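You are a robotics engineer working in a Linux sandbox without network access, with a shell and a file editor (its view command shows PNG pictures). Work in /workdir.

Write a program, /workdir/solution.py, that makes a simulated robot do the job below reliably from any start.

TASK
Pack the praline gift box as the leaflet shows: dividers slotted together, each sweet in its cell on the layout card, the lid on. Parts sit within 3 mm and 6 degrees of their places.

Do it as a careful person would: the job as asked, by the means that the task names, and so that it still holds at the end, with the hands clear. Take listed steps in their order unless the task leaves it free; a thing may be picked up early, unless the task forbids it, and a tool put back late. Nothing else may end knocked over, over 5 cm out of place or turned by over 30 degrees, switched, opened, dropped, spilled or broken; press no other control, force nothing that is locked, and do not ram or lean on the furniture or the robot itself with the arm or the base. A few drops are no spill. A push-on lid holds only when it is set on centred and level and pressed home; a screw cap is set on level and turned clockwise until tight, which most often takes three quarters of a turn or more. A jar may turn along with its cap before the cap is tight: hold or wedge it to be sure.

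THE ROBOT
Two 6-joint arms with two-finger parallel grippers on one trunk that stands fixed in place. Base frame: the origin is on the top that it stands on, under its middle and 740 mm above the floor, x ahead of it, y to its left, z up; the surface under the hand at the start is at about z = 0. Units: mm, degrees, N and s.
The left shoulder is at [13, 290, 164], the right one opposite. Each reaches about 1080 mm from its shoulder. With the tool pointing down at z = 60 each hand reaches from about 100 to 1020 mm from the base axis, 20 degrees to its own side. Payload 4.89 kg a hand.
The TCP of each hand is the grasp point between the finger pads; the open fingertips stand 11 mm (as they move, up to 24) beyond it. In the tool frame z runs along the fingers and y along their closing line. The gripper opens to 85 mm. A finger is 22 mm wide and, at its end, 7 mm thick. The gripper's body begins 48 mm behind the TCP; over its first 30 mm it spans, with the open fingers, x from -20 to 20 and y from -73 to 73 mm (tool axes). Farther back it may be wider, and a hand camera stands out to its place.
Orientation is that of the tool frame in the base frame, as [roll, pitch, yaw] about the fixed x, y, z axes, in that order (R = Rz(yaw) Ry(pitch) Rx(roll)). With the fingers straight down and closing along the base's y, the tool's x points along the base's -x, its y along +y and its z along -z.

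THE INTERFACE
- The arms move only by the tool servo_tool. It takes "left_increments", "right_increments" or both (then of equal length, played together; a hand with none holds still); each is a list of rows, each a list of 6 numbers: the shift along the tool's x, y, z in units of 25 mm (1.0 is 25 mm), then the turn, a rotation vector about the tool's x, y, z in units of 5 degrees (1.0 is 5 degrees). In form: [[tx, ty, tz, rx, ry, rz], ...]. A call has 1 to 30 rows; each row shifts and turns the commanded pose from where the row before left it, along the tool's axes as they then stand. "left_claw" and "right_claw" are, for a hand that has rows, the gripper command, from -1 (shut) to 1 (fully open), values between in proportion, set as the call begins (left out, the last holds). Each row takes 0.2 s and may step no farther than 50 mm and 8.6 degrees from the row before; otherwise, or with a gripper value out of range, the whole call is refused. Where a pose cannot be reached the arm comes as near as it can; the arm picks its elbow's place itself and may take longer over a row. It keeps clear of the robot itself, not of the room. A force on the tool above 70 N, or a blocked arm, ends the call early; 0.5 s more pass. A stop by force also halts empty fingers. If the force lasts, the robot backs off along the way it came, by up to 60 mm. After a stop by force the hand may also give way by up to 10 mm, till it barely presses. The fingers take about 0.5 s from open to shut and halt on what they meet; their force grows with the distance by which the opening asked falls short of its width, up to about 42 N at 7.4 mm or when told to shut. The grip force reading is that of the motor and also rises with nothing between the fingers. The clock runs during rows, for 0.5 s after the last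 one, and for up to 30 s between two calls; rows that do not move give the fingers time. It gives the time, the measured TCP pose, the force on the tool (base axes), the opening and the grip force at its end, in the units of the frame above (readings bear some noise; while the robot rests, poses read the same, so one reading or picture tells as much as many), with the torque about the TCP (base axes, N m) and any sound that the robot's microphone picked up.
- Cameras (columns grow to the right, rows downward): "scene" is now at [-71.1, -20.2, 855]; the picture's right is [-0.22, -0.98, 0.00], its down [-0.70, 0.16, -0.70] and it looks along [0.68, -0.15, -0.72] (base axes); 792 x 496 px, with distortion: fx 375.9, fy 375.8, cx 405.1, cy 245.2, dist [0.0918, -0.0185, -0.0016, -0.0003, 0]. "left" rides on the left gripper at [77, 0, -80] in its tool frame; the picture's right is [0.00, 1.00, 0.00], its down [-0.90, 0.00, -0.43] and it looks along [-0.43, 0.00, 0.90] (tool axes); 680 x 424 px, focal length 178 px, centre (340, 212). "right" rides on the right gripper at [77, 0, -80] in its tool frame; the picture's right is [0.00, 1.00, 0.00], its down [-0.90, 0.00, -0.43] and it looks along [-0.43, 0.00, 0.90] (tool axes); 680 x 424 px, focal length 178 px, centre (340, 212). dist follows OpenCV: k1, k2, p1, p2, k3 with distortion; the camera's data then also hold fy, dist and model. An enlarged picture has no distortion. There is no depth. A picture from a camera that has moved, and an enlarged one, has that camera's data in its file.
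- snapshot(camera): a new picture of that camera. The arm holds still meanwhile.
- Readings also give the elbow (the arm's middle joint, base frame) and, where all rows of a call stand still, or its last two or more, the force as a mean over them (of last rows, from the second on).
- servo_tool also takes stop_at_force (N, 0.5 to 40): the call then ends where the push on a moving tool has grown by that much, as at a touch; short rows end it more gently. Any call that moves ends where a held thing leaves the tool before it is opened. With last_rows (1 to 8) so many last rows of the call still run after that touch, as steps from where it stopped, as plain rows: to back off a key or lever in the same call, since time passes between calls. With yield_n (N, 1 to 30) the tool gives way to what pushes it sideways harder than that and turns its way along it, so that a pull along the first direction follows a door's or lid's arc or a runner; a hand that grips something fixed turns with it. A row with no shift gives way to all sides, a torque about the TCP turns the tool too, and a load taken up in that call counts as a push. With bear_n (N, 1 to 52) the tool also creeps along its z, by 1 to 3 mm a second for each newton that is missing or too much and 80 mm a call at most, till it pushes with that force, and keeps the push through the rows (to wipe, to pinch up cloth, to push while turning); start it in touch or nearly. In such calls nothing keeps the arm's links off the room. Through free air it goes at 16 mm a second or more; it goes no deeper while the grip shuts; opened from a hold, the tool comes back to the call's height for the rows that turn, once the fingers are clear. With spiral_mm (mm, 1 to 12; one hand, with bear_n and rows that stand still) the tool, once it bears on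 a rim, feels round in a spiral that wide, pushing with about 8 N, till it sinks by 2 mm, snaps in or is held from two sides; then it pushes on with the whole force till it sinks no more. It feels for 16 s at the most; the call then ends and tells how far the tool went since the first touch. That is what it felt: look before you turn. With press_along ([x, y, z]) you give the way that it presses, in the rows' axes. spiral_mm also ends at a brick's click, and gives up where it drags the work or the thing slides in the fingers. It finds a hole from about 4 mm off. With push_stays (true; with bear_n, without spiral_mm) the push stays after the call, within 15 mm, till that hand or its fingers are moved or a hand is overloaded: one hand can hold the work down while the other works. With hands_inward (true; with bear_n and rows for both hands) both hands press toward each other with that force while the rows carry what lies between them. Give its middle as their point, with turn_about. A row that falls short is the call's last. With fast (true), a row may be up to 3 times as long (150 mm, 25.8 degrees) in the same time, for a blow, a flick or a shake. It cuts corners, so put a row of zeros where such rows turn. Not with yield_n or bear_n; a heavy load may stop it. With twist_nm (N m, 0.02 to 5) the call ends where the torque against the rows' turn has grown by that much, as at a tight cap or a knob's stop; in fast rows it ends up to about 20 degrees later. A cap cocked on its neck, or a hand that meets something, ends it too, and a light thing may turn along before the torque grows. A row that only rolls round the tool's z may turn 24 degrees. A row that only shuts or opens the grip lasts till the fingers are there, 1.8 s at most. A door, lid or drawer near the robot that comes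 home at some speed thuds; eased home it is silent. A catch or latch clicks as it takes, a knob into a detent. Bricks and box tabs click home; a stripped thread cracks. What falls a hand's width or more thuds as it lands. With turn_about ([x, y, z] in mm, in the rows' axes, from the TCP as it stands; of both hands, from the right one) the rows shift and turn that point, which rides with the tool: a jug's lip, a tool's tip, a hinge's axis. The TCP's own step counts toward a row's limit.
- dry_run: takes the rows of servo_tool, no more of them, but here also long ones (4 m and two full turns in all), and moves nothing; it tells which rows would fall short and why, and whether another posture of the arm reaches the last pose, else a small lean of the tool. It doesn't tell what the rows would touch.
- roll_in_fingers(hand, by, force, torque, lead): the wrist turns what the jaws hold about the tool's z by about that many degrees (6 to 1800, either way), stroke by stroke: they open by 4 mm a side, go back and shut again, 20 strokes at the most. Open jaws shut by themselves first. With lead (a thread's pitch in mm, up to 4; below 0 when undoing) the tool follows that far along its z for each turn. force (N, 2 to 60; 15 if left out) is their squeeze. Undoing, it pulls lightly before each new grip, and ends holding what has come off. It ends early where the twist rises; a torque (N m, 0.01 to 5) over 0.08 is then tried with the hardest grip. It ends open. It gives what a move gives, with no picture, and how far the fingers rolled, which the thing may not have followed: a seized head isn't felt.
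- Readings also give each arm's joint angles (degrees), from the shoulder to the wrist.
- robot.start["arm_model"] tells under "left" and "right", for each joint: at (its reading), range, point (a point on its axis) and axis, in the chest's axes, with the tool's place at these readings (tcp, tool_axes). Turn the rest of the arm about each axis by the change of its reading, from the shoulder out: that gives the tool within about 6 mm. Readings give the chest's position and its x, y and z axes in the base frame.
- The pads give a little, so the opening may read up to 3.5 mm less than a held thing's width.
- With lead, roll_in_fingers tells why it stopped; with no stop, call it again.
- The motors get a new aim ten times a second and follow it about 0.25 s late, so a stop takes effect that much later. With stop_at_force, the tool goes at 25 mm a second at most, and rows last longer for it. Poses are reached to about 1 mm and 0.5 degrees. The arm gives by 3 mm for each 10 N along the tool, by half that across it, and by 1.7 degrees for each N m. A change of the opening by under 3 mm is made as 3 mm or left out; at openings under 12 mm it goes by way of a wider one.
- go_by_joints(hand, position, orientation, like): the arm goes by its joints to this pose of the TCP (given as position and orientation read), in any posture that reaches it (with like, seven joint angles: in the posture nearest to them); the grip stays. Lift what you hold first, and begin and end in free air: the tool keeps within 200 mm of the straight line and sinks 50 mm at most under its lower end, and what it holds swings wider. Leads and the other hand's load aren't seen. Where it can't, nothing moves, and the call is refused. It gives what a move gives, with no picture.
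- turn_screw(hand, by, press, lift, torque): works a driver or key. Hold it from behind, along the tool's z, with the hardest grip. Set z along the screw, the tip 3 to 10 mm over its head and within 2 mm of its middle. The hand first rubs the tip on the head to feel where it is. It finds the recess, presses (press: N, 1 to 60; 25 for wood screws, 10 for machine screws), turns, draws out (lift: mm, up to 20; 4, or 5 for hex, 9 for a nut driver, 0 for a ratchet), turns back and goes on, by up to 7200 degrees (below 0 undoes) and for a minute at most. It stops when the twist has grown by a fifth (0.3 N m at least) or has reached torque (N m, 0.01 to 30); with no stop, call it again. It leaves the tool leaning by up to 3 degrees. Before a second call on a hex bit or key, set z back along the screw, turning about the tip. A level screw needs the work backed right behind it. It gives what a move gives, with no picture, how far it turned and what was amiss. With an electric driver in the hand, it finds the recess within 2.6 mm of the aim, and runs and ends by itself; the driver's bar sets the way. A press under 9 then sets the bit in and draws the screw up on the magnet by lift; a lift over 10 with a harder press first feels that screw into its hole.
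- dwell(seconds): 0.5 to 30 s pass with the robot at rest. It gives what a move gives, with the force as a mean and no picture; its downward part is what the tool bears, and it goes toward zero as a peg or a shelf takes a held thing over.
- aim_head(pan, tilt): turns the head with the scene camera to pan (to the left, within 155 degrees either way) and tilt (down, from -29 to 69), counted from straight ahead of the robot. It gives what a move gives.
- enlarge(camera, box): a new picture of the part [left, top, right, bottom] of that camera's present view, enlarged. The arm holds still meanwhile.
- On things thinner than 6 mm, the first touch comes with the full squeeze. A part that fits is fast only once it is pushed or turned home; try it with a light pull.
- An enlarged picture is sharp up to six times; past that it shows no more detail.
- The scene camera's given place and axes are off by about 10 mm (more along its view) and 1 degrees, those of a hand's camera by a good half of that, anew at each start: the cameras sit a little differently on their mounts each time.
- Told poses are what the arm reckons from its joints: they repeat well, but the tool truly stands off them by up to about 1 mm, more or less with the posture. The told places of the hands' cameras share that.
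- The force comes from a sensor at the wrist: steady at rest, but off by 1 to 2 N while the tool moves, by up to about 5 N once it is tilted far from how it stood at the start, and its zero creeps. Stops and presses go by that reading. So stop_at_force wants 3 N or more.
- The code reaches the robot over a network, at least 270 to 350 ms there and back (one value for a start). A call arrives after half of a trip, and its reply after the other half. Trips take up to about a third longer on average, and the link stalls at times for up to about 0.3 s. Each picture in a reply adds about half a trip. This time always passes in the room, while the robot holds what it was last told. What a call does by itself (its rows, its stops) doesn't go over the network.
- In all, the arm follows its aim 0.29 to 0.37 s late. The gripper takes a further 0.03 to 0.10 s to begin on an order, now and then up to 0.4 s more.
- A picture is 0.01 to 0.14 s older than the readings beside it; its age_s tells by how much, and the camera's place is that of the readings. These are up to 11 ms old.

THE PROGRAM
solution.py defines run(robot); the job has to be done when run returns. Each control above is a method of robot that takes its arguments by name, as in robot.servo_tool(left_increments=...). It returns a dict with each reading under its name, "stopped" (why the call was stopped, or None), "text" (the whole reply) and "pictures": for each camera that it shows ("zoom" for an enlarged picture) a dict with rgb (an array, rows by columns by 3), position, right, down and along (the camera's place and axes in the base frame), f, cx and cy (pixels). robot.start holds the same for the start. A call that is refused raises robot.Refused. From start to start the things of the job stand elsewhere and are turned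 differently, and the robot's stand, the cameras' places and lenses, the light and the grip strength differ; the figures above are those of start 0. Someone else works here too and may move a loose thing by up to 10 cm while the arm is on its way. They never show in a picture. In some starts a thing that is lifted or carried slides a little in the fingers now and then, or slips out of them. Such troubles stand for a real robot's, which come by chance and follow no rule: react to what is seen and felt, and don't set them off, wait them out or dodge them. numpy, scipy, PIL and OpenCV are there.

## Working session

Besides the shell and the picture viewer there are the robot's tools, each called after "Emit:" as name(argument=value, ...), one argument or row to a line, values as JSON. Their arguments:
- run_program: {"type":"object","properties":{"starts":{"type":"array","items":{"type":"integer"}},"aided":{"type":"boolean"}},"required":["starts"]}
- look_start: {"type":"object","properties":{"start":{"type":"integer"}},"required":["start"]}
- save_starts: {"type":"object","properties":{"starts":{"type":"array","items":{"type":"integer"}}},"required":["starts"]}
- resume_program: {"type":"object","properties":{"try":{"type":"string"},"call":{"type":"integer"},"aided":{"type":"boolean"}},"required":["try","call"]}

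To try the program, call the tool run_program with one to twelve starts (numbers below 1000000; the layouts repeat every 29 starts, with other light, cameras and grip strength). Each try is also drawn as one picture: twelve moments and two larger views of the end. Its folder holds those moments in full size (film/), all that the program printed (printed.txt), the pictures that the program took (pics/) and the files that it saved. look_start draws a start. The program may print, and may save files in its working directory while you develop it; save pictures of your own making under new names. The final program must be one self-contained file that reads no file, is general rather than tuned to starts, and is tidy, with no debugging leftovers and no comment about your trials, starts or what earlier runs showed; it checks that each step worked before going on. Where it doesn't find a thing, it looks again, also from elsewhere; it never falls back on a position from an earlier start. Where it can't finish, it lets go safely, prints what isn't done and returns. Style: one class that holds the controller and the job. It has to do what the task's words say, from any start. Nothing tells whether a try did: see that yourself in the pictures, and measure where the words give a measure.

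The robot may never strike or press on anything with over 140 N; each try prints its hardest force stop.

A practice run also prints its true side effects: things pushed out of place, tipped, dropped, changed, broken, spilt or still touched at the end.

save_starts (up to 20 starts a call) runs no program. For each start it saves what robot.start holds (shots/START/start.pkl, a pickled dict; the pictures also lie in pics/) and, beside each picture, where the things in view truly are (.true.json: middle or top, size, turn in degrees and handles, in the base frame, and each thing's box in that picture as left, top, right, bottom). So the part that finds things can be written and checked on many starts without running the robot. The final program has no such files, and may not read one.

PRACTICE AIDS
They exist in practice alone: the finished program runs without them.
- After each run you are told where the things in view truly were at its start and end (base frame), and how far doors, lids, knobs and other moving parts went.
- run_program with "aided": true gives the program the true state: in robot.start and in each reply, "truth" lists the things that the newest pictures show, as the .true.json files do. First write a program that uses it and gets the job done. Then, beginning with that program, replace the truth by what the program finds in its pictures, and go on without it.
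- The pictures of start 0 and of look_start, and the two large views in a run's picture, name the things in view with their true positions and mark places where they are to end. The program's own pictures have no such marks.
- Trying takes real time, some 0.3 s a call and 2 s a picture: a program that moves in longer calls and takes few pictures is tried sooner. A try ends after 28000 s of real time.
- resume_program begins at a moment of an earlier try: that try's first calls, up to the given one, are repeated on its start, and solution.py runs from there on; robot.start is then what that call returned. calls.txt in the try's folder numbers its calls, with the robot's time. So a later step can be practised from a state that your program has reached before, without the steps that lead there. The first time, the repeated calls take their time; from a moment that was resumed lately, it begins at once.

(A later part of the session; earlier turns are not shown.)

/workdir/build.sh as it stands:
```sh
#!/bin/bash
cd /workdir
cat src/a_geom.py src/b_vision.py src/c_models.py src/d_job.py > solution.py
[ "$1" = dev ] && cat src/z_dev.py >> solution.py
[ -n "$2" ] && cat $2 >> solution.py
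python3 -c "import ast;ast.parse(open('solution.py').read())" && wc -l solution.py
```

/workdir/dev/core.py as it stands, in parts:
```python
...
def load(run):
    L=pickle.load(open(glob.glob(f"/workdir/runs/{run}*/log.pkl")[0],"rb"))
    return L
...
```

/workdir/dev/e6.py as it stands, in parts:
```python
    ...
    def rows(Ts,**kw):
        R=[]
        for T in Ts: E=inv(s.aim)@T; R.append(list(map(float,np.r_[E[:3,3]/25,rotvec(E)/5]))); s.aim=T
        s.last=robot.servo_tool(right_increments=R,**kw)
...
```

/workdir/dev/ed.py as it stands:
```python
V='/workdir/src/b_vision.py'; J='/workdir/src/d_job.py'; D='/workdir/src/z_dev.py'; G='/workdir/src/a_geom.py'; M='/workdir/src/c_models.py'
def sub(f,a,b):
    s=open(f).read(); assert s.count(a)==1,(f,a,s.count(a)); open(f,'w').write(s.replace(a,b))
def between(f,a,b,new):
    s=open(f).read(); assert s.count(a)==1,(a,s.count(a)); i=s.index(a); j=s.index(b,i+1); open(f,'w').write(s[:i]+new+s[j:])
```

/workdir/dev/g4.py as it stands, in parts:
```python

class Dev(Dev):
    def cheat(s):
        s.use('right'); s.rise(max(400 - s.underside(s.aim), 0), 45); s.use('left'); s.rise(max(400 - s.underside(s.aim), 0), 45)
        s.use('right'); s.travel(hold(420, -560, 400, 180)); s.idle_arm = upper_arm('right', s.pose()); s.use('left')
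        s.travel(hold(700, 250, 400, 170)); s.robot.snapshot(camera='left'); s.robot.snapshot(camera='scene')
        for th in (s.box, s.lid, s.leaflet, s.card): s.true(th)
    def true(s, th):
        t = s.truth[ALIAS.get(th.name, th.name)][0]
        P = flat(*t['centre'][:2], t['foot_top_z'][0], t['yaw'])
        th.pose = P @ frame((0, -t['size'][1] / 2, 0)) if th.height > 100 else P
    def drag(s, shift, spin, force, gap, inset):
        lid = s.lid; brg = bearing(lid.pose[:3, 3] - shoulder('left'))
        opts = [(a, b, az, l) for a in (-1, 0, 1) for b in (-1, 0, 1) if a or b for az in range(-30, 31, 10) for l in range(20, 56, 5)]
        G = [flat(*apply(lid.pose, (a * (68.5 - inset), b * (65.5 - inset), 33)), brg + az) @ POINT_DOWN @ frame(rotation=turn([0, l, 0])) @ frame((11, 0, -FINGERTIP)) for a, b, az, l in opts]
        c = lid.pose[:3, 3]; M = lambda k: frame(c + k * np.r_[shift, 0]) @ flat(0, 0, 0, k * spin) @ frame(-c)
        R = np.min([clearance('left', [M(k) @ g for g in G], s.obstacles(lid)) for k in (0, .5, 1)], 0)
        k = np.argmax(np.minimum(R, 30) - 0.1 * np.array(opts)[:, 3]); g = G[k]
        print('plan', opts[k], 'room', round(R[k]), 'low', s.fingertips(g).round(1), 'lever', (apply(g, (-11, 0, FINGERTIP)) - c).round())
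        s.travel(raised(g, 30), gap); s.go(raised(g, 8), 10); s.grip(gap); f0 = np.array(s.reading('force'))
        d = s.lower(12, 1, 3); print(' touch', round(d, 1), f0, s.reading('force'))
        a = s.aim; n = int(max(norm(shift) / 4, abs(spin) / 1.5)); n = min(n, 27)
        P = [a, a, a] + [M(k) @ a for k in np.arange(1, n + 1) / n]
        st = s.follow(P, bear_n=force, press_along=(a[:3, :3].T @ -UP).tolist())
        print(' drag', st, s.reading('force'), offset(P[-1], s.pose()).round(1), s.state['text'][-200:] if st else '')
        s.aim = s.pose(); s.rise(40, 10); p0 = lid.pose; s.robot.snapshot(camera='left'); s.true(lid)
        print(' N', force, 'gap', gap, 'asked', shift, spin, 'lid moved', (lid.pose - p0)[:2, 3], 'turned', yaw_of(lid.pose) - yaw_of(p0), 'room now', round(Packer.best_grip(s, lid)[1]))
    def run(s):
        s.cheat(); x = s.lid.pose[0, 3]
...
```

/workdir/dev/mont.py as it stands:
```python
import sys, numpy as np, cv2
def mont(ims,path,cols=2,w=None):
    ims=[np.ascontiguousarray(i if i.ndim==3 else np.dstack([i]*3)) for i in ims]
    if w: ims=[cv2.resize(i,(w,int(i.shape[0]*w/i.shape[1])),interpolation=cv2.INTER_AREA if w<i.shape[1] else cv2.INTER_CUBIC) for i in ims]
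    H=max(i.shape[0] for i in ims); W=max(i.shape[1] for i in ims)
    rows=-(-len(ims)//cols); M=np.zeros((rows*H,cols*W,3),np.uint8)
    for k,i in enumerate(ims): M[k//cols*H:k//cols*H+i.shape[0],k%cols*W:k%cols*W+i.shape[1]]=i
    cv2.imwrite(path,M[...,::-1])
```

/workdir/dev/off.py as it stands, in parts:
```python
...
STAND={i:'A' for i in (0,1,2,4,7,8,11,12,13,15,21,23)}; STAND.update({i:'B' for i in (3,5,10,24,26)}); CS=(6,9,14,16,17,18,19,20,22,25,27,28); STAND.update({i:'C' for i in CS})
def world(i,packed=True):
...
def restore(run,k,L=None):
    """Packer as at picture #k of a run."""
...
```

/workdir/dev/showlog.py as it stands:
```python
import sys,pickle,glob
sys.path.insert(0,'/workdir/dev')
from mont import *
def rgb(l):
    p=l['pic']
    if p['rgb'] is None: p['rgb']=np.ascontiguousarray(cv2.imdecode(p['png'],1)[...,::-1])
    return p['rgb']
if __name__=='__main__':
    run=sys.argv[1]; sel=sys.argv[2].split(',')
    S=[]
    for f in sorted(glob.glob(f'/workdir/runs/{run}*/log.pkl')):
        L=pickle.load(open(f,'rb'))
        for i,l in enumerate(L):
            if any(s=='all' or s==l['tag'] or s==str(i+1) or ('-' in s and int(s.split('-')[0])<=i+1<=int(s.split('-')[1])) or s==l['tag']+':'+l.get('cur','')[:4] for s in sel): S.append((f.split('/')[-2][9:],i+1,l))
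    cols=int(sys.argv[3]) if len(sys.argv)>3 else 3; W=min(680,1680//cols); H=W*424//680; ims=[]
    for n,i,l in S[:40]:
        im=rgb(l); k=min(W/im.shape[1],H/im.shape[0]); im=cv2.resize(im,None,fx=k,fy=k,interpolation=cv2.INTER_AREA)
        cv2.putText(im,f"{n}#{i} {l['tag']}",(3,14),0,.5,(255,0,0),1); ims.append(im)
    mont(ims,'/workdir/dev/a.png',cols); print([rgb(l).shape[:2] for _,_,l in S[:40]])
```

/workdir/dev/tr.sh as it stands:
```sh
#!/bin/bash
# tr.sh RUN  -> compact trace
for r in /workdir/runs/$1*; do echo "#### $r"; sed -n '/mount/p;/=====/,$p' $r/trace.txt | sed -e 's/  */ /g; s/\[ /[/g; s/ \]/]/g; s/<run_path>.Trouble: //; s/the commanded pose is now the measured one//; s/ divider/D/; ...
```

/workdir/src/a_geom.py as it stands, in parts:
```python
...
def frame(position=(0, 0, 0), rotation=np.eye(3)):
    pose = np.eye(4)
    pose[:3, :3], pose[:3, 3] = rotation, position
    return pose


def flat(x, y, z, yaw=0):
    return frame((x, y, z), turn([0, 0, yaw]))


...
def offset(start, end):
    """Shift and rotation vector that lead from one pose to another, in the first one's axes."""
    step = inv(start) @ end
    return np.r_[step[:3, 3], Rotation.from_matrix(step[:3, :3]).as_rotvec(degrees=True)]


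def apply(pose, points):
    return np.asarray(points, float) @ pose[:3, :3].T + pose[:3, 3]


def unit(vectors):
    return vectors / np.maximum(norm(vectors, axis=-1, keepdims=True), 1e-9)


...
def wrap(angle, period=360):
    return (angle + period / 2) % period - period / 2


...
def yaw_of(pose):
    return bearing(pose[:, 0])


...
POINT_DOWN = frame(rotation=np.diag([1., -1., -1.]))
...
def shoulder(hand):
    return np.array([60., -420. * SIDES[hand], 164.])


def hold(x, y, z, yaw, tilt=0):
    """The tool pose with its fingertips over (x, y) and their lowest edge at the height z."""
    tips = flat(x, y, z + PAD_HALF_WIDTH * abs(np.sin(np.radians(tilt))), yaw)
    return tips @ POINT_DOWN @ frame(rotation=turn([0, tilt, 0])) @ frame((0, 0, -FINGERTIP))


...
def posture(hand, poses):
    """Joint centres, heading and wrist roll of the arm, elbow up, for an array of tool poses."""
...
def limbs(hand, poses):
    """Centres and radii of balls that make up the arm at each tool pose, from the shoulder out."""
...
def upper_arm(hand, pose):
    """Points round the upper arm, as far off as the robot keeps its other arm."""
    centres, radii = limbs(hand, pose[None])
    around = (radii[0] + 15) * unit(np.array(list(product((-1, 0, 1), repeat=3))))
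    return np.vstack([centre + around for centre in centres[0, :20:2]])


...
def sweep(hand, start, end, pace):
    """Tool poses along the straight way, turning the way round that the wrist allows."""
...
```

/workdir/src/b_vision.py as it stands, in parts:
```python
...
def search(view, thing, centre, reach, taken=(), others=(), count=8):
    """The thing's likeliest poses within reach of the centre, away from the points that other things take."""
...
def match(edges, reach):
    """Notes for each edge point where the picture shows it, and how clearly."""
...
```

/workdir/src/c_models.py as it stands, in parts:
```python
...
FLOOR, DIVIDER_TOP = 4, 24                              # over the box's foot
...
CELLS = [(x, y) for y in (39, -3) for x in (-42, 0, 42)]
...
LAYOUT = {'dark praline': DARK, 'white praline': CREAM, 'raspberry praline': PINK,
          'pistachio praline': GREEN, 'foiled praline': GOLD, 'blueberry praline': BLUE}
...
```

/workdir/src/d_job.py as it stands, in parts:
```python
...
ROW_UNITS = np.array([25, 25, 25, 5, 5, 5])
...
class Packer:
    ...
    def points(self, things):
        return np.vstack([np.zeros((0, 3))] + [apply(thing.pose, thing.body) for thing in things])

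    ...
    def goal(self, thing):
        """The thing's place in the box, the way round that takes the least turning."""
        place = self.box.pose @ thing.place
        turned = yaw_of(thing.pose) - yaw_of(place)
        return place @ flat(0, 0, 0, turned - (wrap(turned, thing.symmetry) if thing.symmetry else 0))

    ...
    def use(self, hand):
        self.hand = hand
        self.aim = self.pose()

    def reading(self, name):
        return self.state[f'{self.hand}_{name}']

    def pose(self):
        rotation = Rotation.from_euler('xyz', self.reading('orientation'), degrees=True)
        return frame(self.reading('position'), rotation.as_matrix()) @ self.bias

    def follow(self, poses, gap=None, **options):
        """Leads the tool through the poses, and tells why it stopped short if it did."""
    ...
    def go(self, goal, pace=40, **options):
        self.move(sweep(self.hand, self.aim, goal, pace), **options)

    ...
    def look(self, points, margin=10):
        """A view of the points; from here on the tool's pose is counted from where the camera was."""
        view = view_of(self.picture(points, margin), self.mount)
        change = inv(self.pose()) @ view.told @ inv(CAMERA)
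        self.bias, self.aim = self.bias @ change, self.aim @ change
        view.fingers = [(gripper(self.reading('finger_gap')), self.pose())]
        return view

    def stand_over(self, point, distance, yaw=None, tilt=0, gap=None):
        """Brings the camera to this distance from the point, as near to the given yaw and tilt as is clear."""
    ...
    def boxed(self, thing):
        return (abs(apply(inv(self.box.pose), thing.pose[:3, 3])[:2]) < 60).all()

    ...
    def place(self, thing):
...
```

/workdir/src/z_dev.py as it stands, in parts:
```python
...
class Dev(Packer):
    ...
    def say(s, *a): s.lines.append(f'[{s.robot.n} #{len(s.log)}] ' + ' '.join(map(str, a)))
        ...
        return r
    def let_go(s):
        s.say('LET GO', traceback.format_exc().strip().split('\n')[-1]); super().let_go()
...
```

View /workdir/runs/034_start56/film.png

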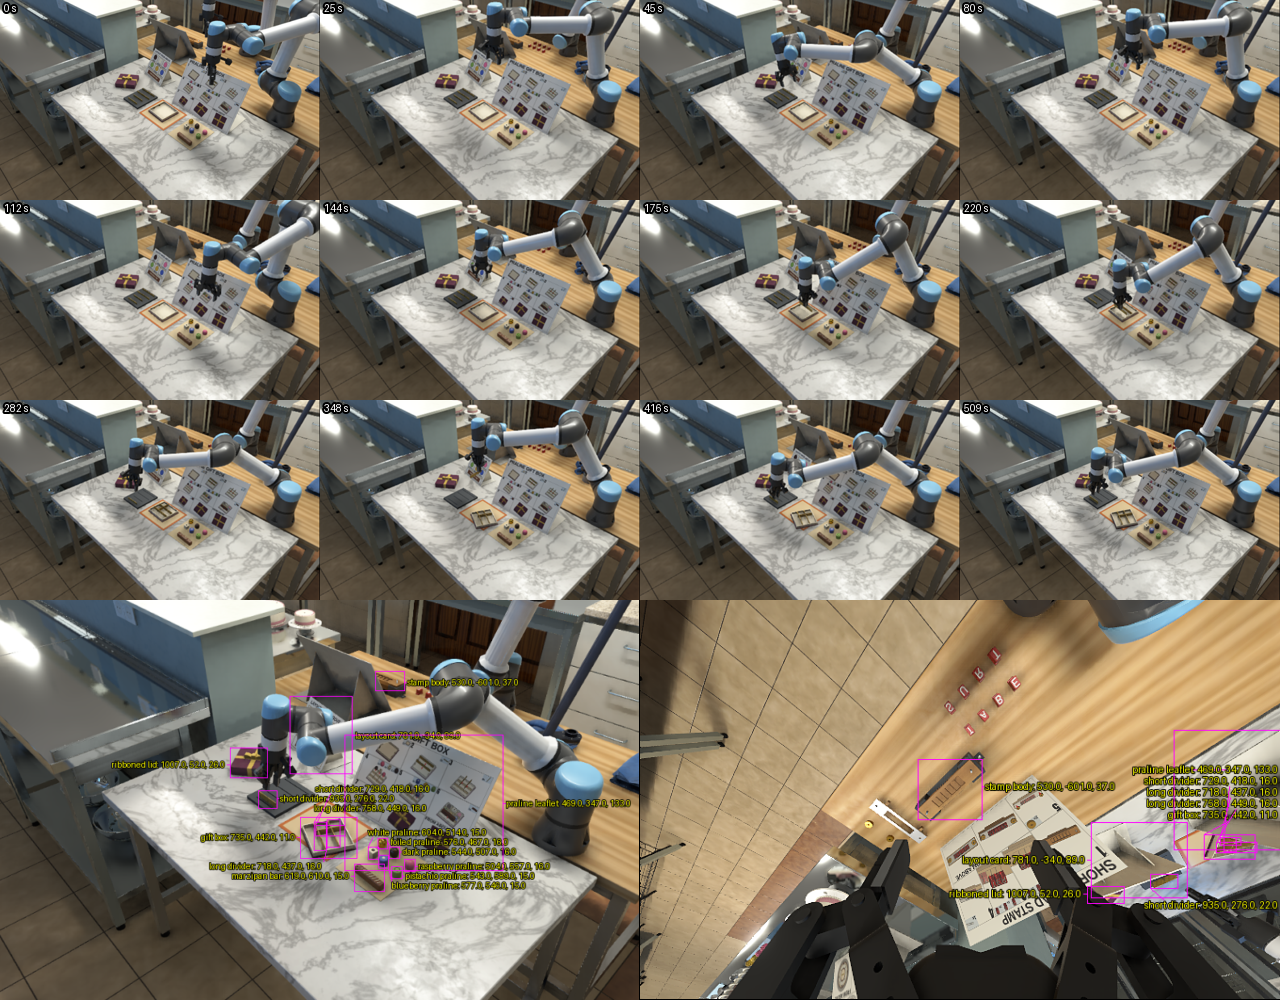

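```bash
cd /workdir && python3 dev/showlog.py 034_start56 63,65,67,76,87,89 3
```

```text
[(424, 680), (424, 680), (424, 680), (424, 680), (424, 680), (424, 680)]
```

View /workdir/dev/a.png

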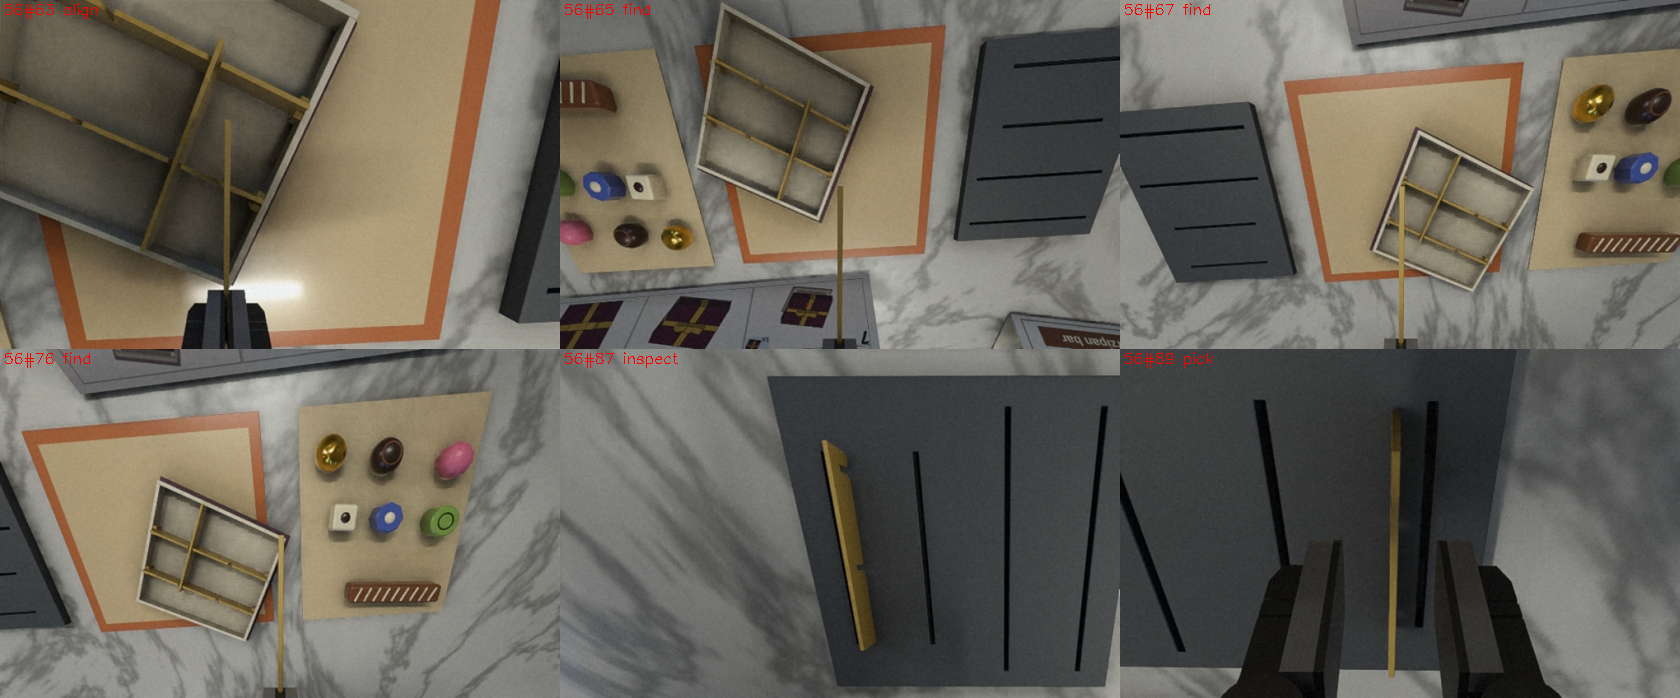

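```bash
cd /workdir && dev/tr.sh 034_start56 130 | sed -n '/#86\]/,/#92\]/p' | head -16; echo; dev/tr.sh 034_start34 130 | sed -n '/#72\]/,/#77\]/p' | head -14;  dev/tr.sh 034_start34 130 | sed -n '/#87\]/,/#88\]/p' | head -8; dev/tr.sh 034_start34 130 | sed -n '/= lid/,$p' | head -14; grep -v "^$" runs/034_start34/calls.txt | sed -n '368,373p' | cut -c1-260
```

```text
[178 #86] m box 1 True 0.95 moved [0.2 0.6 0. 0.3] err [0.2 -0.3 0.9 -0.4] 
[178 #86] LET GO the arm has no clear way
[180 #86] lower 34.9 -> 19.3 [-0.1, 0.0, 0.8]
[186 #88] recog shortD 0.94 err [1.7 -2.1 -6.1 -1.4]
[186 #88] m shortD 2 True 0.93 moved [-0.9 1.2 6.9 1.2] err [0.8 -0.8 0.8 -0.2] slant 0.5
[186 #88] face shortD [1.05 0.] err [0.8 -0.8 0.8 -0.2]
[186 #88] grip shortD [30. 0. 35.] lean 10 room 28
[188 #89] m shortD 1 False 0.44 moved [-0.6 0.2 -0. 0.] err [0.2 -0.6 0.8 -0.2] 
[188 #89] LET GO the shortD has moved
[194 #91] recog shortD 0.76 err [1.1 1. -6.1 -0.5]
[194 #91] m shortD 2 True 0.94 moved [-0.2 -1.9 7.7 0.2] err [0.9 -0.9 1.6 -0.2] slant 0.5
[194 #91] face shortD [0.57 0.] err [0.9 -0.9 1.6 -0.2]
[194 #91] grip shortD [30. 0. 35.] lean 10 room 29
[196 #92] m shortD 1 False 0.44 moved [-0. 0.4 0. 0.1] err [0.9 -0.5 1.6 -0.1] 

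[202 #87] recog white 0.90 err [1.5 0.1 0.4 -2.9]
[202 #87] m white 2 True 0.90 moved [-0.2 0. 0.5 2.8] err [1.5 -0.1 0.9 -0.1] slant 0.0
[202 #87] grip white [0. 0. 37.] lean 0 room 52
[204 #88] m white 1 False 0.42 moved [0. -0.7 0. -0.2] err [2.2 -0. 0.9 -0.3] 
[368 #141] ===== lid
[371 #142] LET GO the arm fell short
[376 #143] LET GO the arm fell short
[381 #144] LET GO the arm fell short
[386 #145] LET GO the arm fell short
[391 #146] LET GO the arm fell short
[396 #147] LET GO the arm fell short
[401 #148] LET GO the arm fell short
[406 #149] LET GO the arm fell short
368 637.5 s enlarge
369 641.8 s servo_tool
370 642.1 s enlarge
371 644.0 s servo_tool
372 645.7 s servo_tool
373 647.3 s servo_tool
```

```bash
cd /workdir && cat > dev/mkres.py <<'E'
"""mkres.py RUN PIC  -> dev/res.py (append to a dev build), prints the call to resume at"""
import sys
from off import *
run,k=sys.argv[1],int(sys.argv[2]); p,v,L=restore(run,k)
pool=[p.mat,p.box,p.rack,p.leaflet,p.card,*p.to_pack]
order=[p.dividers[0].name]
cur=L[k-1]['cur']; seq=[*p.dividers,*[[q for q in p.pralines if q.name==n][0] for n in LAYOUT],p.bar,p.lid]
packed=[pool.index(t) for t in seq[:-1] if p.boxed(t) and t is not p.held and norm(offset(p.goal(t),t.pose)[:3])<3]
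held=None
if L[k-1]['held'] is not None:
    held=[t for t in seq if t.name==cur and pool.index(t) not in packed][0]; held=pool.index(held)
S=dict(hand=p.hand,mount=p.mount.tolist(),table=float(p.table),poses=[t.pose.tolist() for t in pool],packed=packed,held=held,in_hand=None if held is None else L[k-1]['held'].tolist())
open('/workdir/dev/res.py','w').write('\nS='+repr(S)+'''
class Dev(Dev):
    def survey(s):
        pool=[s.mat,s.box,s.rack,s.leaflet,s.card,*s.to_pack]
        for t,P in zip(pool,S['poses']): t.pose=np.array(P)
        s.mount,s.table=np.array(S['mount']),S['table']; s.packed=[pool[i] for i in S['packed']]; s.skip=list(s.packed)
        s.pralines=[[q for q in s.pralines if q.name==n][0] for n in LAYOUT]
        for t,c in zip(s.pralines,CELLS): t.place=flat(*c,FLOOR)
        s.to_pack=[*s.dividers,*s.pralines,s.bar,s.lid]
        s.state=s.robot.dwell(seconds=0.5); s.hand=S['hand']; s.robot.start=dict(s.state,pictures=s.robot.r.snapshot(camera=s.hand)['pictures'])
        idle='left' if s.hand=='right' else 'right'; s.use(idle); s.idle_arm=upper_arm(idle,s.pose()); s.use(S['hand'])
        s.look(s.points([s.box]))
        if S['held'] is not None:
            t=s.held=pool[S['held']]; t.in_hand=np.array(S['in_hand']); t.home=t.pose; s.cur=t.name
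            try: s.place(t)
            except Trouble as e: print(e); s.let_go()
    def pack(s,t):
        if t in s.skip: s.skip.remove(t)
        else: super().pack(t)
''')
print('resume call',L[k-1]['n'],'packed',len(packed),'held',held)
E
cat > dev/e1.py <<'E'
from ed import *
sub(D,"    def let_go(s):","""    def follow(s, poses, *a, **k):
        r = super().follow(poses, *a, **k)
        if r == 'the arm fell short': s.say('SHORT', offset(poses[-1], s.pose()).round(), s.reading('joint angles'), s.state['text'][:300].replace('\\n', ' '))
        return r
    def let_go(s):""")
E
cd dev; python3 e1.py; cat > w3.py <<'E'
import re,glob,collections,numpy as np,pickle
R=collections.defaultdict(list)
for d in glob.glob('/workdir/runs/034*'):
    L=pickle.load(open(d+'/log.pkl','rb'))
    for t in open(d+'/trace.txt'):
        m=re.match(r'\[\d+ #(\d+)\] measure (.*) (\d) (True|False) (\S+) moved \[(.*?)\] (err \[(.*?)\])?',t)
        if m and m[8]:
            e=np.array(m[8].split(),float); R[(L[int(m[1])-1]['tag'],m[2].split()[0],m[3])].append(float(m[5])*(1 if np.hypot(*e[:2])<3.2 else -1))
for k,v in sorted(R.items()): v=np.array(v); print(k,len(v),'good',np.sort(v[v>0])[:4],'bad',np.sort(-v[v<0])[-3:])
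E
python3 w3.py; cat > w4.py <<'E'
from off import *
p,v,L=restore('034_start34',142); th=p.lid
import types
p.move=lambda poses,**k: (setattr(p,'W',poses))
yaw=yaw_of(p.aim)+wrap(yaw_of(th.pose)-yaw_of(p.aim),180)
p.stand_over(apply(flat(*th.pose[:3,3],yaw),(0,60,25)),160+.7*th.radius,yaw,gap=50)
W=np.array([p.aim,*p.W]); a=posture(p.hand,W)
for w,r,h,s,wr in zip(W,a.roll,a.heading,a.slack,a.wrist): print(w[:3,3].round(),w[:3,2].round(2),round(r),round(h),round(s),wr.round())
E
python3 w4.py
```

```text
('align', 'box', '1') 101 good [0.7  0.71 0.72 0.77] bad [0.03]
('calibrate', 'box', '1') 36 good [0.76 0.8  0.81 0.81] bad []
('check_box_beside_lid', 'box', '1') 4 good [0.76 0.88 0.89 0.89] bad []
('draw_in_lid', 'lid', '1') 5 good [0.77 0.78 0.83 0.87] bad []
('inspect', 'blueberry', '1') 5 good [0.64 0.65 0.66 0.66] bad []
('inspect', 'blueberry', '2') 10 good [0.74 0.77 0.79 0.79] bad []
('inspect', 'box', '1') 69 good [0.71 0.72 0.73 0.74] bad [0.03 0.06]
('inspect', 'dark', '1') 5 good [0.74 0.84 0.85 0.87] bad []
('inspect', 'dark', '2') 11 good [0.8  0.83 0.89 0.89] bad []
('inspect', 'foiled', '1') 5 good [0.71 0.72 0.78 0.83] bad []
('inspect', 'foiled', '2') 12 good [0.66 0.74 0.74 0.76] bad []
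('inspect', 'lid', '2') 13 good [0.21 0.22 0.25 0.29] bad [0.31 0.32 0.33]
('inspect', 'long', '1') 10 good [0.3  0.33 0.69 0.74] bad []
('inspect', 'long', '2') 26 good [0.52 0.76 0.78 0.78] bad []
('inspect', 'marzipan', '1') 5 good [0.51 0.66 0.66 0.66] bad []
('inspect', 'marzipan', '2') 10 good [0.56 0.6  0.61 0.63] bad []
('inspect', 'pistachio', '1') 5 good [0.68 0.73 0.74 0.74] bad []
('inspect', 'pistachio', '2') 10 good [0.69 0.7  0.72 0.72] bad []
('inspect', 'raspberry', '1') 5 good [0.84 0.85 0.85 0.92] bad []
('inspect', 'raspberry', '2') 11 good [0.76 0.8  0.83 0.84] bad []
('inspect', 'short', '1') 10 good [0.69 0.78 0.82 0.83] bad []
('inspect', 'short', '2') 30 good [0.68 0.76 0.78 0.78] bad []
('inspect', 'white', '1') 5 good [0.87 0.88 0.95 0.95] bad []
('inspect', 'white', '2') 11 good [0.56 0.59 0.62 0.67] bad []
('pick', 'blueberry', '1') 5 good [0.8  0.82 0.84 0.86] bad []
('pick', 'dark', '1') 6 good [0.87 0.95 0.95 0.96] bad []
('pick', 'foiled', '1') 6 good [0.59 0.73 0.76 0.78] bad []
('pick', 'lid', '1') 4 good [0.54 0.59 0.7  0.76] bad []
('pick', 'long', '1') 12 good [0.76 0.8  0.84 0.84] bad []
('pick', 'marzipan', '1') 5 good [0.87 0.92 0.92 0.94] bad []
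('pick', 'pistachio', '1') 5 good [0.77 0.82 0.85 0.85] bad []
('pick', 'raspberry', '1') 6 good [0.51 0.52 0.54 0.56] bad []
('pick', 'short', '1') 19 good [0.44 0.44 0.44 0.44] bad []
('pick', 'white', '1') 6 good [0.42 0.48 0.62 0.62] bad []
('survey', 'box', '1') 6 good [] bad [0.48 0.49 0.96]
[357. 444. 176.] [ 0. -0. -1.] 108 31 124 [272. 392. 418.]
[325. 437. 175.] [ 0. -0. -1.] 106 34 91 [242. 381. 417.]
[292. 430. 175.] [ 0. -0. -1.] 104 38 58 [213. 369. 417.]
[259. 423. 174.] [ 0.  0. -1.] 105 43 25 [186. 355. 416.]
```

```bash
cd /workdir && dev/tr.sh 034_start34 130 | grep -A7 "= dark" | head -9; cd dev && python3 mkres.py 034_start34 142 && cat >> res.py <<'E'
def run(robot):
    d=Dev(robot); d.survey(); a=d.aim
    for x,y,z in ((259,423,174),(240,423,174),(280,423,174),(259,423,240),(259,423,100),(230,520,174),(200,560,174),(240,330,174),(200,300,174),(220,300,100),(260,300,60)):
        for yaw in (0,90,180):
            g=flat(x,y,z,yaw_of(a)+yaw)@POINT_DOWN; W=sweep(d.hand,a,g,45); P=posture(d.hand,np.array(W))
            if abs(P.roll).max()>170: continue
            r=robot.dry_run(left_increments=[(offset(u,v)/ROW_UNITS).tolist() for u,v in zip([a,*W],W)])
            print(x,y,z,yaw,'n',len(W),'slack',P.slack.round()[-1],'roll',P.roll.round()[-1],r['text'][:170].replace('\n',' '))
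E
cd .. && ./build.sh dev dev/res.py
```

```text
[157 #71] ===== dark
[161 #73] recog dark 0.87 err [0.9 -0.7 0.4 0.]
[161 #73] m dark 2 True 0.96 moved [0.9 -0.5 -0.5 0.] err [1.3 0.2 -0.1 0.] slant 0.0
[161 #73] grip dark [0. 0. 34.] lean 0 room 48
[163 #74] m dark 1 False 0.00 moved [0. 0. 0. 0.] err [-30.9 44.3 -0.1 0.] 
[163 #74] LET GO the dark has moved
[169 #76] recog dark 0.12 err [-13.5 32.1 0.4 0.]
[169 #76] recog dark 0.02 err [-21.1 60.7 0.4 0.]
resume call 370 packed 11 held None
1438 solution.py
```

Emit:
resume_program(
  try="034_start34",
  call=370,
  aided=true,
)

```text
start 34: the program ran to its end; ended at 655 s after 36 calls; force stops 0; side effects: none; picture: runs/035_start34/film.png
truly, at the start (base frame, mm): gift box middle [357.0, 86.0, 11.0], turned -84.0 degrees; long divider middle [372.0, 315.0, 15.0], turned -90.0 degrees; short divider middle [284.0, 315.0, 15.0], turned -90.0 degrees; long divider middle [416.0, 315.0, 15.0], turned -90.0 degrees; short divider middle [328.0, 315.0, 15.0], turned -90.0 degrees; dark praline middle [418.0, -130.0, 16.0], turned -99.0 degrees; white praline middle [354.0, -82.0, 15.0], turned -76.0 degrees; raspberry praline middle [417.0, -191.0, 16.0], turned -94.0 degrees; pistachio praline middle [325.0, -188.0, 15.0], turned -87.0 degrees; foiled praline middle [419.0, -81.0, 16.0], turned -98.0 degrees; blueberry praline middle [322.0, -128.0, 15.0], turned -92.0 degrees; marzipan bar middle [277.0, -149.0, 15.0], turned -90.0 degrees; ribboned lid middle [282.0, 506.0, 26.0], turned -76.0 degrees; layout card middle [605.0, 428.0, 89.0], turned -106.0 degrees; praline leaflet middle [615.0, 17.0, 133.0], turned -90.0 degrees
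truly, at the end (base frame, mm): gift box middle [359.0, 87.0, 11.0], turned -84.0 degrees; long divider middle [335.0, 83.0, 16.0], turned -84.0 degrees; short divider middle [375.0, 67.0, 16.0], turned 6.0 degrees; long divider middle [377.0, 88.0, 16.0], turned -84.0 degrees; short divider middle [370.0, 109.0, 16.0], turned 7.0 degrees; dark praline middle [394.0, 133.0, 19.0], turned -103.0 degrees; white praline middle [397.0, 91.0, 18.0], turned -83.0 degrees; raspberry praline middle [402.0, 49.0, 19.0], turned -87.0 degrees; pistachio praline middle [352.0, 128.0, 18.0], turned -89.0 degrees; foiled praline middle [356.0, 87.0, 19.0], turned -95.0 degrees; blueberry praline middle [361.0, 44.0, 18.0], turned -81.0 degrees; marzipan bar middle [316.0, 81.0, 18.0], turned -84.0 degrees; ribboned lid middle [282.0, 506.0, 26.0], turned -76.0 degrees; layout card middle [605.0, 428.0, 89.0], turned -106.0 degrees
4.0 degrees; no clear posture reaches the last pose from here; it doe
259 423 240 180 n 23 slack 25.0 roll -60.0 left hand would fall short: row 23 (row 23: the arm would meet the robot's body; short by 5.0 mm and 8.0 degrees; no clear posture reaches the last pose from here; it doe
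259 423 100 0 n 3 slack 25.0 roll 120.0 every row is in reach
259 423 100 90 n 12 slack 25.0 roll 30.0 left hand would fall short: row 12 (row 12: the arm would meet the robot's body; short by 7.0 mm and 5.0 degrees; no clear posture reaches the last pose from here; it doe
259 423 100 180 n 23 slack 25.0 roll -60.0 every row is in reach
230 520 174 0 n 4 slack 23.0 roll 150.0 every row is in reach
230 520 174 90 n 12 slack 23.0 roll 60.0 every row is in reach
230 520 174 180 n 23 slack 23.0 roll -30.0 every row is in reach
200 560 174 0 n 5 slack 17.0 roll 164.0 every row is in reach
200 560 174 90 n 12 slack 24.0 roll 74.0 every row is in reach
200 560 174 180 n 23 slack 24.0 roll -16.0 every row is in reach
240 330 174 0 n 4 slack 27.0 roll 92.0 every row is in reach
240 330 174 90 n 12 slack 27.0 roll 2.0 every row is in reach
240 330 174 180 n 23 slack 27.0 roll -88.0 every row is in reach
200 300 174 0 n 5 slack 10.0 roll 83.0 left hand would fall short: row 5 (row 5: the arm would meet the robot's body; short by 35.0 mm and 0.0 degrees; no clear posture reaches the last pose from here; it does
200 300 174 90 n 12 slack 10.0 roll -7.0 every row is in reach
200 300 174 180 n 23 slack 10.0 roll -97.0 left hand would fall short: row 21, 22, 23 (row 21: the arm would meet the robot's body; short by 9.0 mm and 8.0 degrees; no clear posture reaches the last pose from here
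220 300 100 0 n 5 slack 26.0 roll 82.0 left hand would fall short: row 5 (row 5: the arm would meet the robot's body; short by 27.0 mm and 0.0 degrees; no clear posture reaches the last pose from here; it does
220 300 100 90 n 12 slack 26.0 roll -8.0 left hand would fall short: row 10, 11, 12 (row 10: the arm would meet the robot's body; short by 12.0 mm and 5.0 degrees; no clear posture reaches the last pose from her
220 300 100 180 n 23 slack 26.0 roll -98.0 left hand would fall short: row 21, 22, 23 (row 21: the arm would meet the robot's body; short by 6.0 mm and 5.0 degrees; no clear posture reaches the last pose from here
260 300 60 0 n 5 slack 10.0 roll 81.0 every row is in reach
260 300 60 90 n 12 slack 10.0 roll -9.0 every row is in reach
260 300 60 180 n 23 slack 10.0 roll -99.0 every row is in reach
```

```bash
cd /workdir/dev && python3 mkres.py 034_start34 142 && cat >> res.py <<'E'
def run(robot):
    d=Dev(robot); d.survey(); d.go(hold(400,400,200,yaw_of(d.aim))); a=d.aim; R=np.random.default_rng(1); out=[]
    while len(out)<700:
        r,b=R.uniform(150,330),R.uniform(-70,50); x,y=np.array([60,420])+r*np.array([np.cos(np.radians(b)),np.sin(np.radians(b))])
        g=hold(x,y,R.uniform(15,280),R.uniform(0,360),R.choice([0,0,0,10,-10,20,-20,35,-35])); P=posture('left',g[None])
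        if P.slack[0]<0: continue
        far=frame(unit(np.array([x-60,y-420,0]))*150)@g
        W=sweep('left',a,far,200); W=W[2::3]+[far,g]
        if posture('left',np.array(W)).slack.min()<0 or len(W)>30: continue
        try: t=robot.dry_run(left_increments=[(offset(u,v)/ROW_UNITS).tolist() for u,v in zip([a,*W],W)])
        except robot.Refused as e: continue
        if not out: print(t.keys())
        out.append((g,len(W),t['text']))
    pickle.dump(out,open('dry.pkl','wb'))
E
cd .. && ./build.sh dev dev/res.py
```

```text
resume call 370 packed 11 held None
1444 solution.py
```

Emit:
resume_program(
  try="034_start34",
  call=370,
  aided=true,
)

```text
start 34: the program ran to its end; ended at 868 s after 704 calls; force stops 0; side effects: none; picture: runs/036_start34/film.png
truly, at the start (base frame, mm): gift box middle [357.0, 86.0, 11.0], turned -84.0 degrees; long divider middle [372.0, 315.0, 15.0], turned -90.0 degrees; short divider middle [284.0, 315.0, 15.0], turned -90.0 degrees; long divider middle [416.0, 315.0, 15.0], turned -90.0 degrees; short divider middle [328.0, 315.0, 15.0], turned -90.0 degrees; dark praline middle [418.0, -130.0, 16.0], turned -99.0 degrees; white praline middle [354.0, -82.0, 15.0], turned -76.0 degrees; raspberry praline middle [417.0, -191.0, 16.0], turned -94.0 degrees; pistachio praline middle [325.0, -188.0, 15.0], turned -87.0 degrees; foiled praline middle [419.0, -81.0, 16.0], turned -98.0 degrees; blueberry praline middle [322.0, -128.0, 15.0], turned -92.0 degrees; marzipan bar middle [277.0, -149.0, 15.0], turned -90.0 degrees; ribboned lid middle [282.0, 506.0, 26.0], turned -76.0 degrees; layout card middle [605.0, 428.0, 89.0], turned -106.0 degrees; praline leaflet middle [615.0,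 17.0, 133.0], turned -90.0 degrees
truly, at the end (base frame, mm): gift box middle [359.0, 87.0, 11.0], turned -84.0 degrees; long divider middle [335.0, 83.0, 16.0], turned -84.0 degrees; short divider middle [375.0, 67.0, 16.0], turned 6.0 degrees; long divider middle [377.0, 88.0, 16.0], turned -84.0 degrees; short divider middle [370.0, 109.0, 16.0], turned 7.0 degrees; dark praline middle [394.0, 133.0, 19.0], turned -103.0 degrees; white praline middle [397.0, 91.0, 18.0], turned -83.0 degrees; raspberry praline middle [402.0, 49.0, 19.0], turned -87.0 degrees; pistachio praline middle [352.0, 128.0, 18.0], turned -89.0 degrees; foiled praline middle [356.0, 87.0, 19.0], turned -95.0 degrees; blueberry praline middle [361.0, 44.0, 18.0], turned -81.0 degrees; marzipan bar middle [316.0, 81.0, 18.0], turned -84.0 degrees; ribboned lid middle [282.0, 506.0, 26.0], turned -76.0 degrees; layout card middle [605.0, 428.0, 89.0], turned -106.0 degrees
dict_keys(['stopped', 'text', 'every row is in reach', 'truth', 'pictures'])
```

```bash
cd /workdir/dev && cat > w5.py <<'E'
from off import *
import re,collections
D=pickle.load(open('/workdir/runs/036_start34/dry.pkl','rb'))
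why=collections.Counter(); rows=[]
for g,n,t in D:
    m=re.search(r'fall short: row ([\d, ]+) \(row \d+: (.*?); short by (\S+) mm and (\S+)',t)
    if m:
        r=[int(x) for x in m[1].split(',')]; why[m[2],r==[n]]+=1
        if r!=[n]: continue
    rows.append((g,bool(m),float(m[3]) if m else 0))
print(why,len(rows))
G_=np.array([r[0] for r in rows]); bad=np.array([r[1] for r in rows]); sh=np.array([r[2] for r in rows])
C,Rr=limbs('left',G_); print(C.shape)
groups=dict(up1=slice(0,20),up2=slice(20,40),fore=slice(40,76),w1=slice(76,84),w2=slice(84,91),tool=slice(91,99),knuck=slice(99,107),cam=slice(107,111))
def dist(a,b): return (norm(C[:,groups[a],None]-C[:,None,groups[b]],axis=-1)-Rr[groups[a],None]-Rr[None,groups[b]]).min((1,2))
F={f'{a}-{b}':dist(a,b) for a in ('w1','w2','tool','knuck','cam') for b in ('up1','up2')}
col=np.array([[60,420,z] for z in range(0,200,10)])
for a in ('w2','tool','knuck','cam'): F[a+'-col']=(norm(C[:,groups[a],None]-col,axis=-1)-Rr[groups[a],None]-60).min((1,2))
for k,v in F.items(): print(k,'good min',np.sort(v[~bad])[:3].round(),'bad pct',np.percentile(v[bad],[0,50,90,100]).round())
pickle.dump((F,bad,sh,G_),open('/tmp/f.pkl','wb'))
E
python3 w5.py
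```

```text
Counter({("the arm would meet the robot's body", True): 53}) 700
(700, 111, 3)
w1-up1 good min [45. 47. 52.] bad pct [ 45. 114. 189. 209.]
w1-up2 good min [40. 41. 46.] bad pct [ 39. 111. 186. 207.]
w2-up1 good min [28. 31. 34.] bad pct [ 31. 108. 179. 198.]
w2-up2 good min [31. 34. 37.] bad pct [ 33. 110. 180. 199.]
tool-up1 good min [54. 57. 61.] bad pct [  5.  60. 108. 154.]
tool-up2 good min [60. 63. 66.] bad pct [ 28.  69. 110. 156.]
knuck-up1 good min [ 6. 23. 26.] bad pct [-38.  37.  82. 118.]
knuck-up2 good min [20. 22. 28.] bad pct [-15.  44.  81. 118.]
cam-up1 good min [17. 23. 27.] bad pct [-46.  64. 119. 178.]
cam-up2 good min [24. 27. 39.] bad pct [ -7.  75. 122. 165.]
w2-col good min [75. 76. 78.] bad pct [ 75. 142. 215. 256.]
tool-col good min [68. 82. 86.] bad pct [ 76. 106. 134. 164.]
knuck-col good min [18. 26. 29.] bad pct [ 43.  76. 113. 147.]
cam-col good min [42. 50. 51.] bad pct [ 35. 114. 151. 170.]
```

```bash
cd /workdir/dev && cat >> w5.py <<'E'
P=posture('left',G_); T=G_[:,:3,3]
im=np.full((800,1000,3),255,np.uint8)
for i in range(len(G_)):
    for o,p in ((0,T[i]),(500,C[i,110])):
        cv2.circle(im,(int(o+(p[0]-0)*1.1),int(800-(p[1]-80)*1.2)),4 if bad[i] else 2,(0,0,255) if bad[i] else (120,120,120),-1)
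for o in (0,500): cv2.circle(im,(int(o+66),int(800-340*1.2)),70,(255,0,0),1)
cv2.imwrite('a.png',im)
for i in np.where(bad)[0][:40]: print(T[i].round(),G_[i,:3,2].round(1),'cam',C[i,110].round(),'roll',round(P.roll[i]),'sh',sh[i],'m',round(min(v[i] for v in F.values())))
E
python3 w5.py | tail -40
```

```text
[240. 493.  95.] [ 0.  0. -1.] cam [276. 428. 185.] roll -53 sh 5.0 m 18
[279. 456. 161.] [ 0.1  0.1 -1. ] cam [202. 410. 237.] roll 20 sh 22.0 m 32
[173. 308. 220.] [-0.3 -0.1 -0.9] cam [137. 291. 330.] roll -6 sh 27.0 m 44
[244. 402. 158.] [ 0.  0. -1.] cam [316. 382. 248.] roll -124 sh 8.0 m 11
[208. 576. 149.] [-0.1  0.3 -0.9] cam [195. 614. 259.] roll 143 sh 5.0 m 59
[198. 539.  82.] [ 0.  -0.2 -1. ] cam [201. 481. 184.] roll -3 sh 32.0 m -7
[232. 471. 143.] [ 0.  0. -1.] cam [214. 544. 233.] roll 141 sh 17.0 m 8
[225. 363. 181.] [ 0.  0. -1.] cam [156. 392. 271.] roll 54 sh 8.0 m 12
[249. 426. 179.] [ 0.  0. -1.] cam [179. 452. 269.] roll 67 sh 18.0 m 25
[212. 297. 245.] [-0.2 -0.6 -0.8] cam [209. 287. 362.] roll -22 sh 27.0 m 25
[247. 468.  91.] [ 0.  0. -1.] cam [177. 440. 181.] roll 37 sh 15.0 m -1
[278. 391. 140.] [ 0.2 -0.  -1. ] cam [189. 400. 216.] roll 46 sh 8.0 m 18
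[210. 449. 270.] [-0.1  0.1 -1. ] cam [266. 380. 345.] roll -81 sh 25.0 m 82
[260. 409. 156.] [ 0.1 -0.3 -0.9] cam [274. 372. 266.] roll -41 sh 39.0 m -19
[242. 330. 219.] [-0.1 -0.3 -0.9] cam [267. 428. 278.] roll 145 sh 11.0 m 44
[224. 312.  85.] [ 0.  0. -1.] cam [150. 327. 175.] roll 22 sh 28.0 m -4
[199. 547.  53.] [ 0.2 -0.2 -0.9] cam [228. 520. 163.] roll -26 sh 23.0 m -37
[245. 388.  83.] [ 0.  0. -1.] cam [310. 351. 173.] roll -114 sh 16.0 m 12
[265. 363. 119.] [-0.  -0.3 -0.9] cam [260. 324. 229.] roll -36 sh 15.0 m 14
[218. 389.  63.] [-0.3 -0.2 -0.9] cam [183. 371. 173.] roll 9 sh 30.0 m -7
[225. 320. 180.] [ 0.  -0.2 -1. ] cam [224. 410. 256.] roll 121 sh 22.0 m 5
[173. 209.  86.] [ 0.1 -0.2 -1. ] cam [138. 291. 162.] roll 49 sh 5.0 m 31
[230. 477. 225.] [ 0.  0. -1.] cam [240. 403. 315.] roll -31 sh 12.0 m 59
[204. 360. 136.] [-0.1  0.2 -1. ] cam [177. 411. 238.] roll 76 sh 14.0 m 1
[193. 219. 149.] [-0.2 -0.5 -0.8] cam [189. 210. 265.] roll -40 sh 26.0 m -38
[204. 552. 142.] [ 0.2 -0.3 -0.9] cam [225. 518. 252.] roll -20 sh 6.0 m 24
[238. 435. 257.] [ 0.  0. -1.] cam [182. 385. 347.] roll 12 sh 25.0 m 94
[256. 426.  88.] [ 0.  -0.6 -0.8] cam [257. 417. 205.] roll -18 sh 31.0 m -13
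[202. 542.  81.] [ 0.  0. -1.] cam [142. 587. 171.] roll 122 sh 16.0 m 16
[232. 419. 220.] [-0.  -0.2 -1. ] cam [220. 362. 322.] roll -19 sh 14.0 m 46
[249. 471. 109.] [ 0.  0. -1.] cam [290. 409. 199.] roll -65 sh 9.0 m 17
[203. 354. 216.] [-0.2 -0.3 -0.9] cam [256. 440. 275.] roll 170 sh 45.0 m 27
[239. 452. 157.] [ 0.1 -0.2 -1. ] cam [198. 532. 233.] roll 137 sh 37.0 m -10
[234. 462. 213.] [ 0.  0. -1.] cam [162. 481. 303.] roll 77 sh 22.0 m 38
[171. 533.  65.] [ 0.1 -0.6 -0.8] cam [172. 523. 182.] roll 2 sh 15.0 m 13
[133. 257. 199.] [-0.3 -0.1 -0.9] cam [ 95. 245. 310.] roll -18 sh 28.0 m 28
[137. 286. 237.] [-0.3 -0.  -0.9] cam [ 98. 283. 347.] roll -2 sh 8.0 m 61
[233. 375. 135.] [ 0.  0. -1.] cam [225. 449. 225.] roll 117 sh 21.0 m -3
[256. 309. 169.] [ 0.1 -0.3 -0.9] cam [267. 271. 279.] roll -66 sh 21.0 m -21
[238. 381. 126.] [ 0.  0. -1.] cam [176. 340. 216.] roll 2 sh 28.0 m 1
```

View /workdir/dev/a.png

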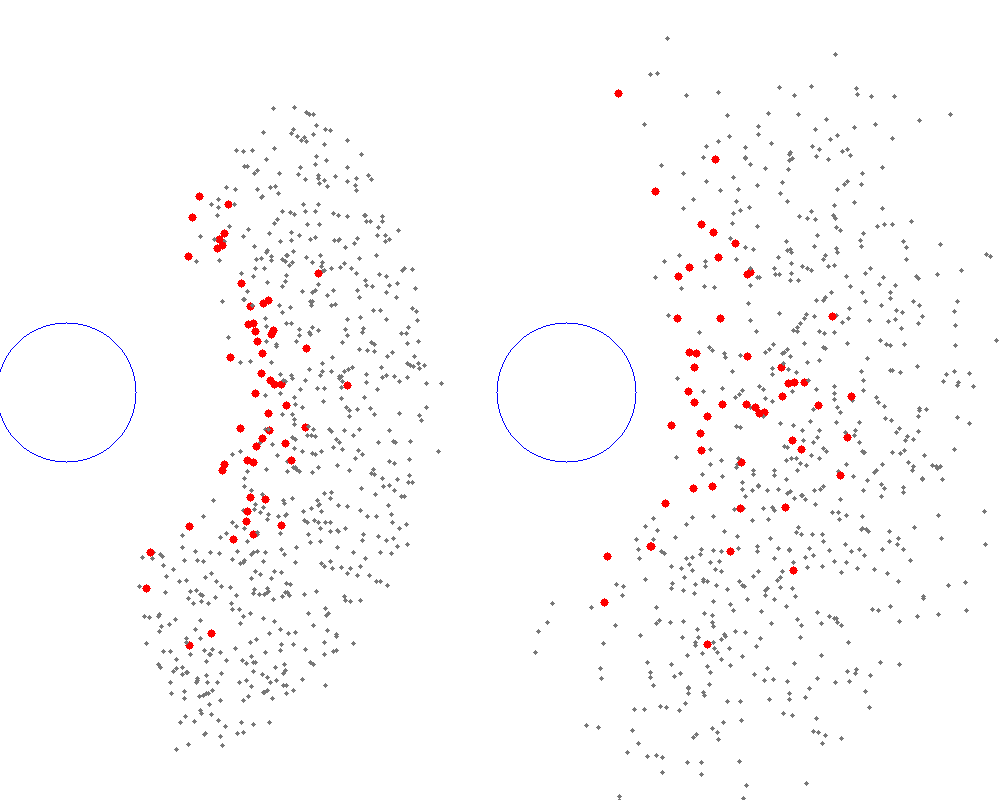

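```bash
cd /workdir/dev && cat > w6.py <<'E'
from off import *
F,bad,sh,G_=pickle.load(open('/tmp/f.pkl','rb')); P=posture('left',G_)
rad=lambda p: norm((G_[:,:3]@np.r_[p,1]-shoulder('left'))[:,:2],axis=1)
best=[]
for zt in (0,-30,-60):
  for a in range(180,235,5):
    for b in range(100,190,5):
        s=np.minimum(rad([0,0,zt])-a,rad([77,0,-80])-b); best.append(((s[bad]>=6).sum()*15+(s[~bad]<6).sum(),zt,a,b,(s[bad]>=6).sum(),(s[~bad]<6).sum()))
for b in sorted(best)[:6]: print(b)
_,zt,a,b,*_=min(best); s=np.minimum(rad([0,0,zt])-a,rad([77,0,-80])-b)
for i in np.where(bad&(s>0))[0]: print(round(s[i]),G_[i,:3,3].round(),G_[i,:3,2].round(1),round(P.roll[i]),sh[i],round(P.slack[i]),{k:round(v[i]) for k,v in F.items() if v[i]<20})
for i in range(29):
    if STAND[i]=='B': p=world(i,False); print(i,round(norm((p.lid.pose[:3,3]-shoulder('left'))[:2])),[round(norm((d.pose[:3,3]-shoulder('left'))[:2])) for d in p.dividers])
E
python3 w6.py
```

```text
(np.int64(162), -60, 210, 145, np.int64(3), np.int64(117))
(np.int64(166), -60, 210, 150, np.int64(3), np.int64(121))
(np.int64(169), -60, 210, 155, np.int64(3), np.int64(124))
(np.int64(172), -60, 210, 160, np.int64(3), np.int64(127))
(np.int64(175), -60, 205, 145, np.int64(5), np.int64(100))
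(np.int64(175), -60, 210, 100, np.int64(4), np.int64(115))
1 [265. 363. 119.] [-0.  -0.3 -0.9] -36 15.0 44 {'knuck-up1': 14, 'knuck-up2': 18}
5 [173. 209.  86.] [ 0.1 -0.2 -1. ] 49 5.0 1 {}
15 [193. 219. 149.] [-0.2 -0.5 -0.8] -40 26.0 30 {'knuck-up1': -38}
1 [256. 309. 169.] [ 0.1 -0.3 -0.9] -66 21.0 1 {'knuck-up1': -21}
3 [181. 583. 184.] [ 0.4 -0.4 -0.8] 166 12.0 13 {}
33 [315. 425.  92.] [ 0.3 -0.5 -0.8] -42 11.0 41 {'knuck-up1': 2}
25 [289. 519.  94.] [ 0.3 -0.1 -0.9] 103 11.0 16 {'knuck-up1': 4}
3 242 [348, 388, 272, 310]
5 238 [329, 371, 247, 288]
10 222 [329, 371, 247, 288]
24 382 [329, 371, 247, 288]
26 430 [329, 371, 247, 288]
```

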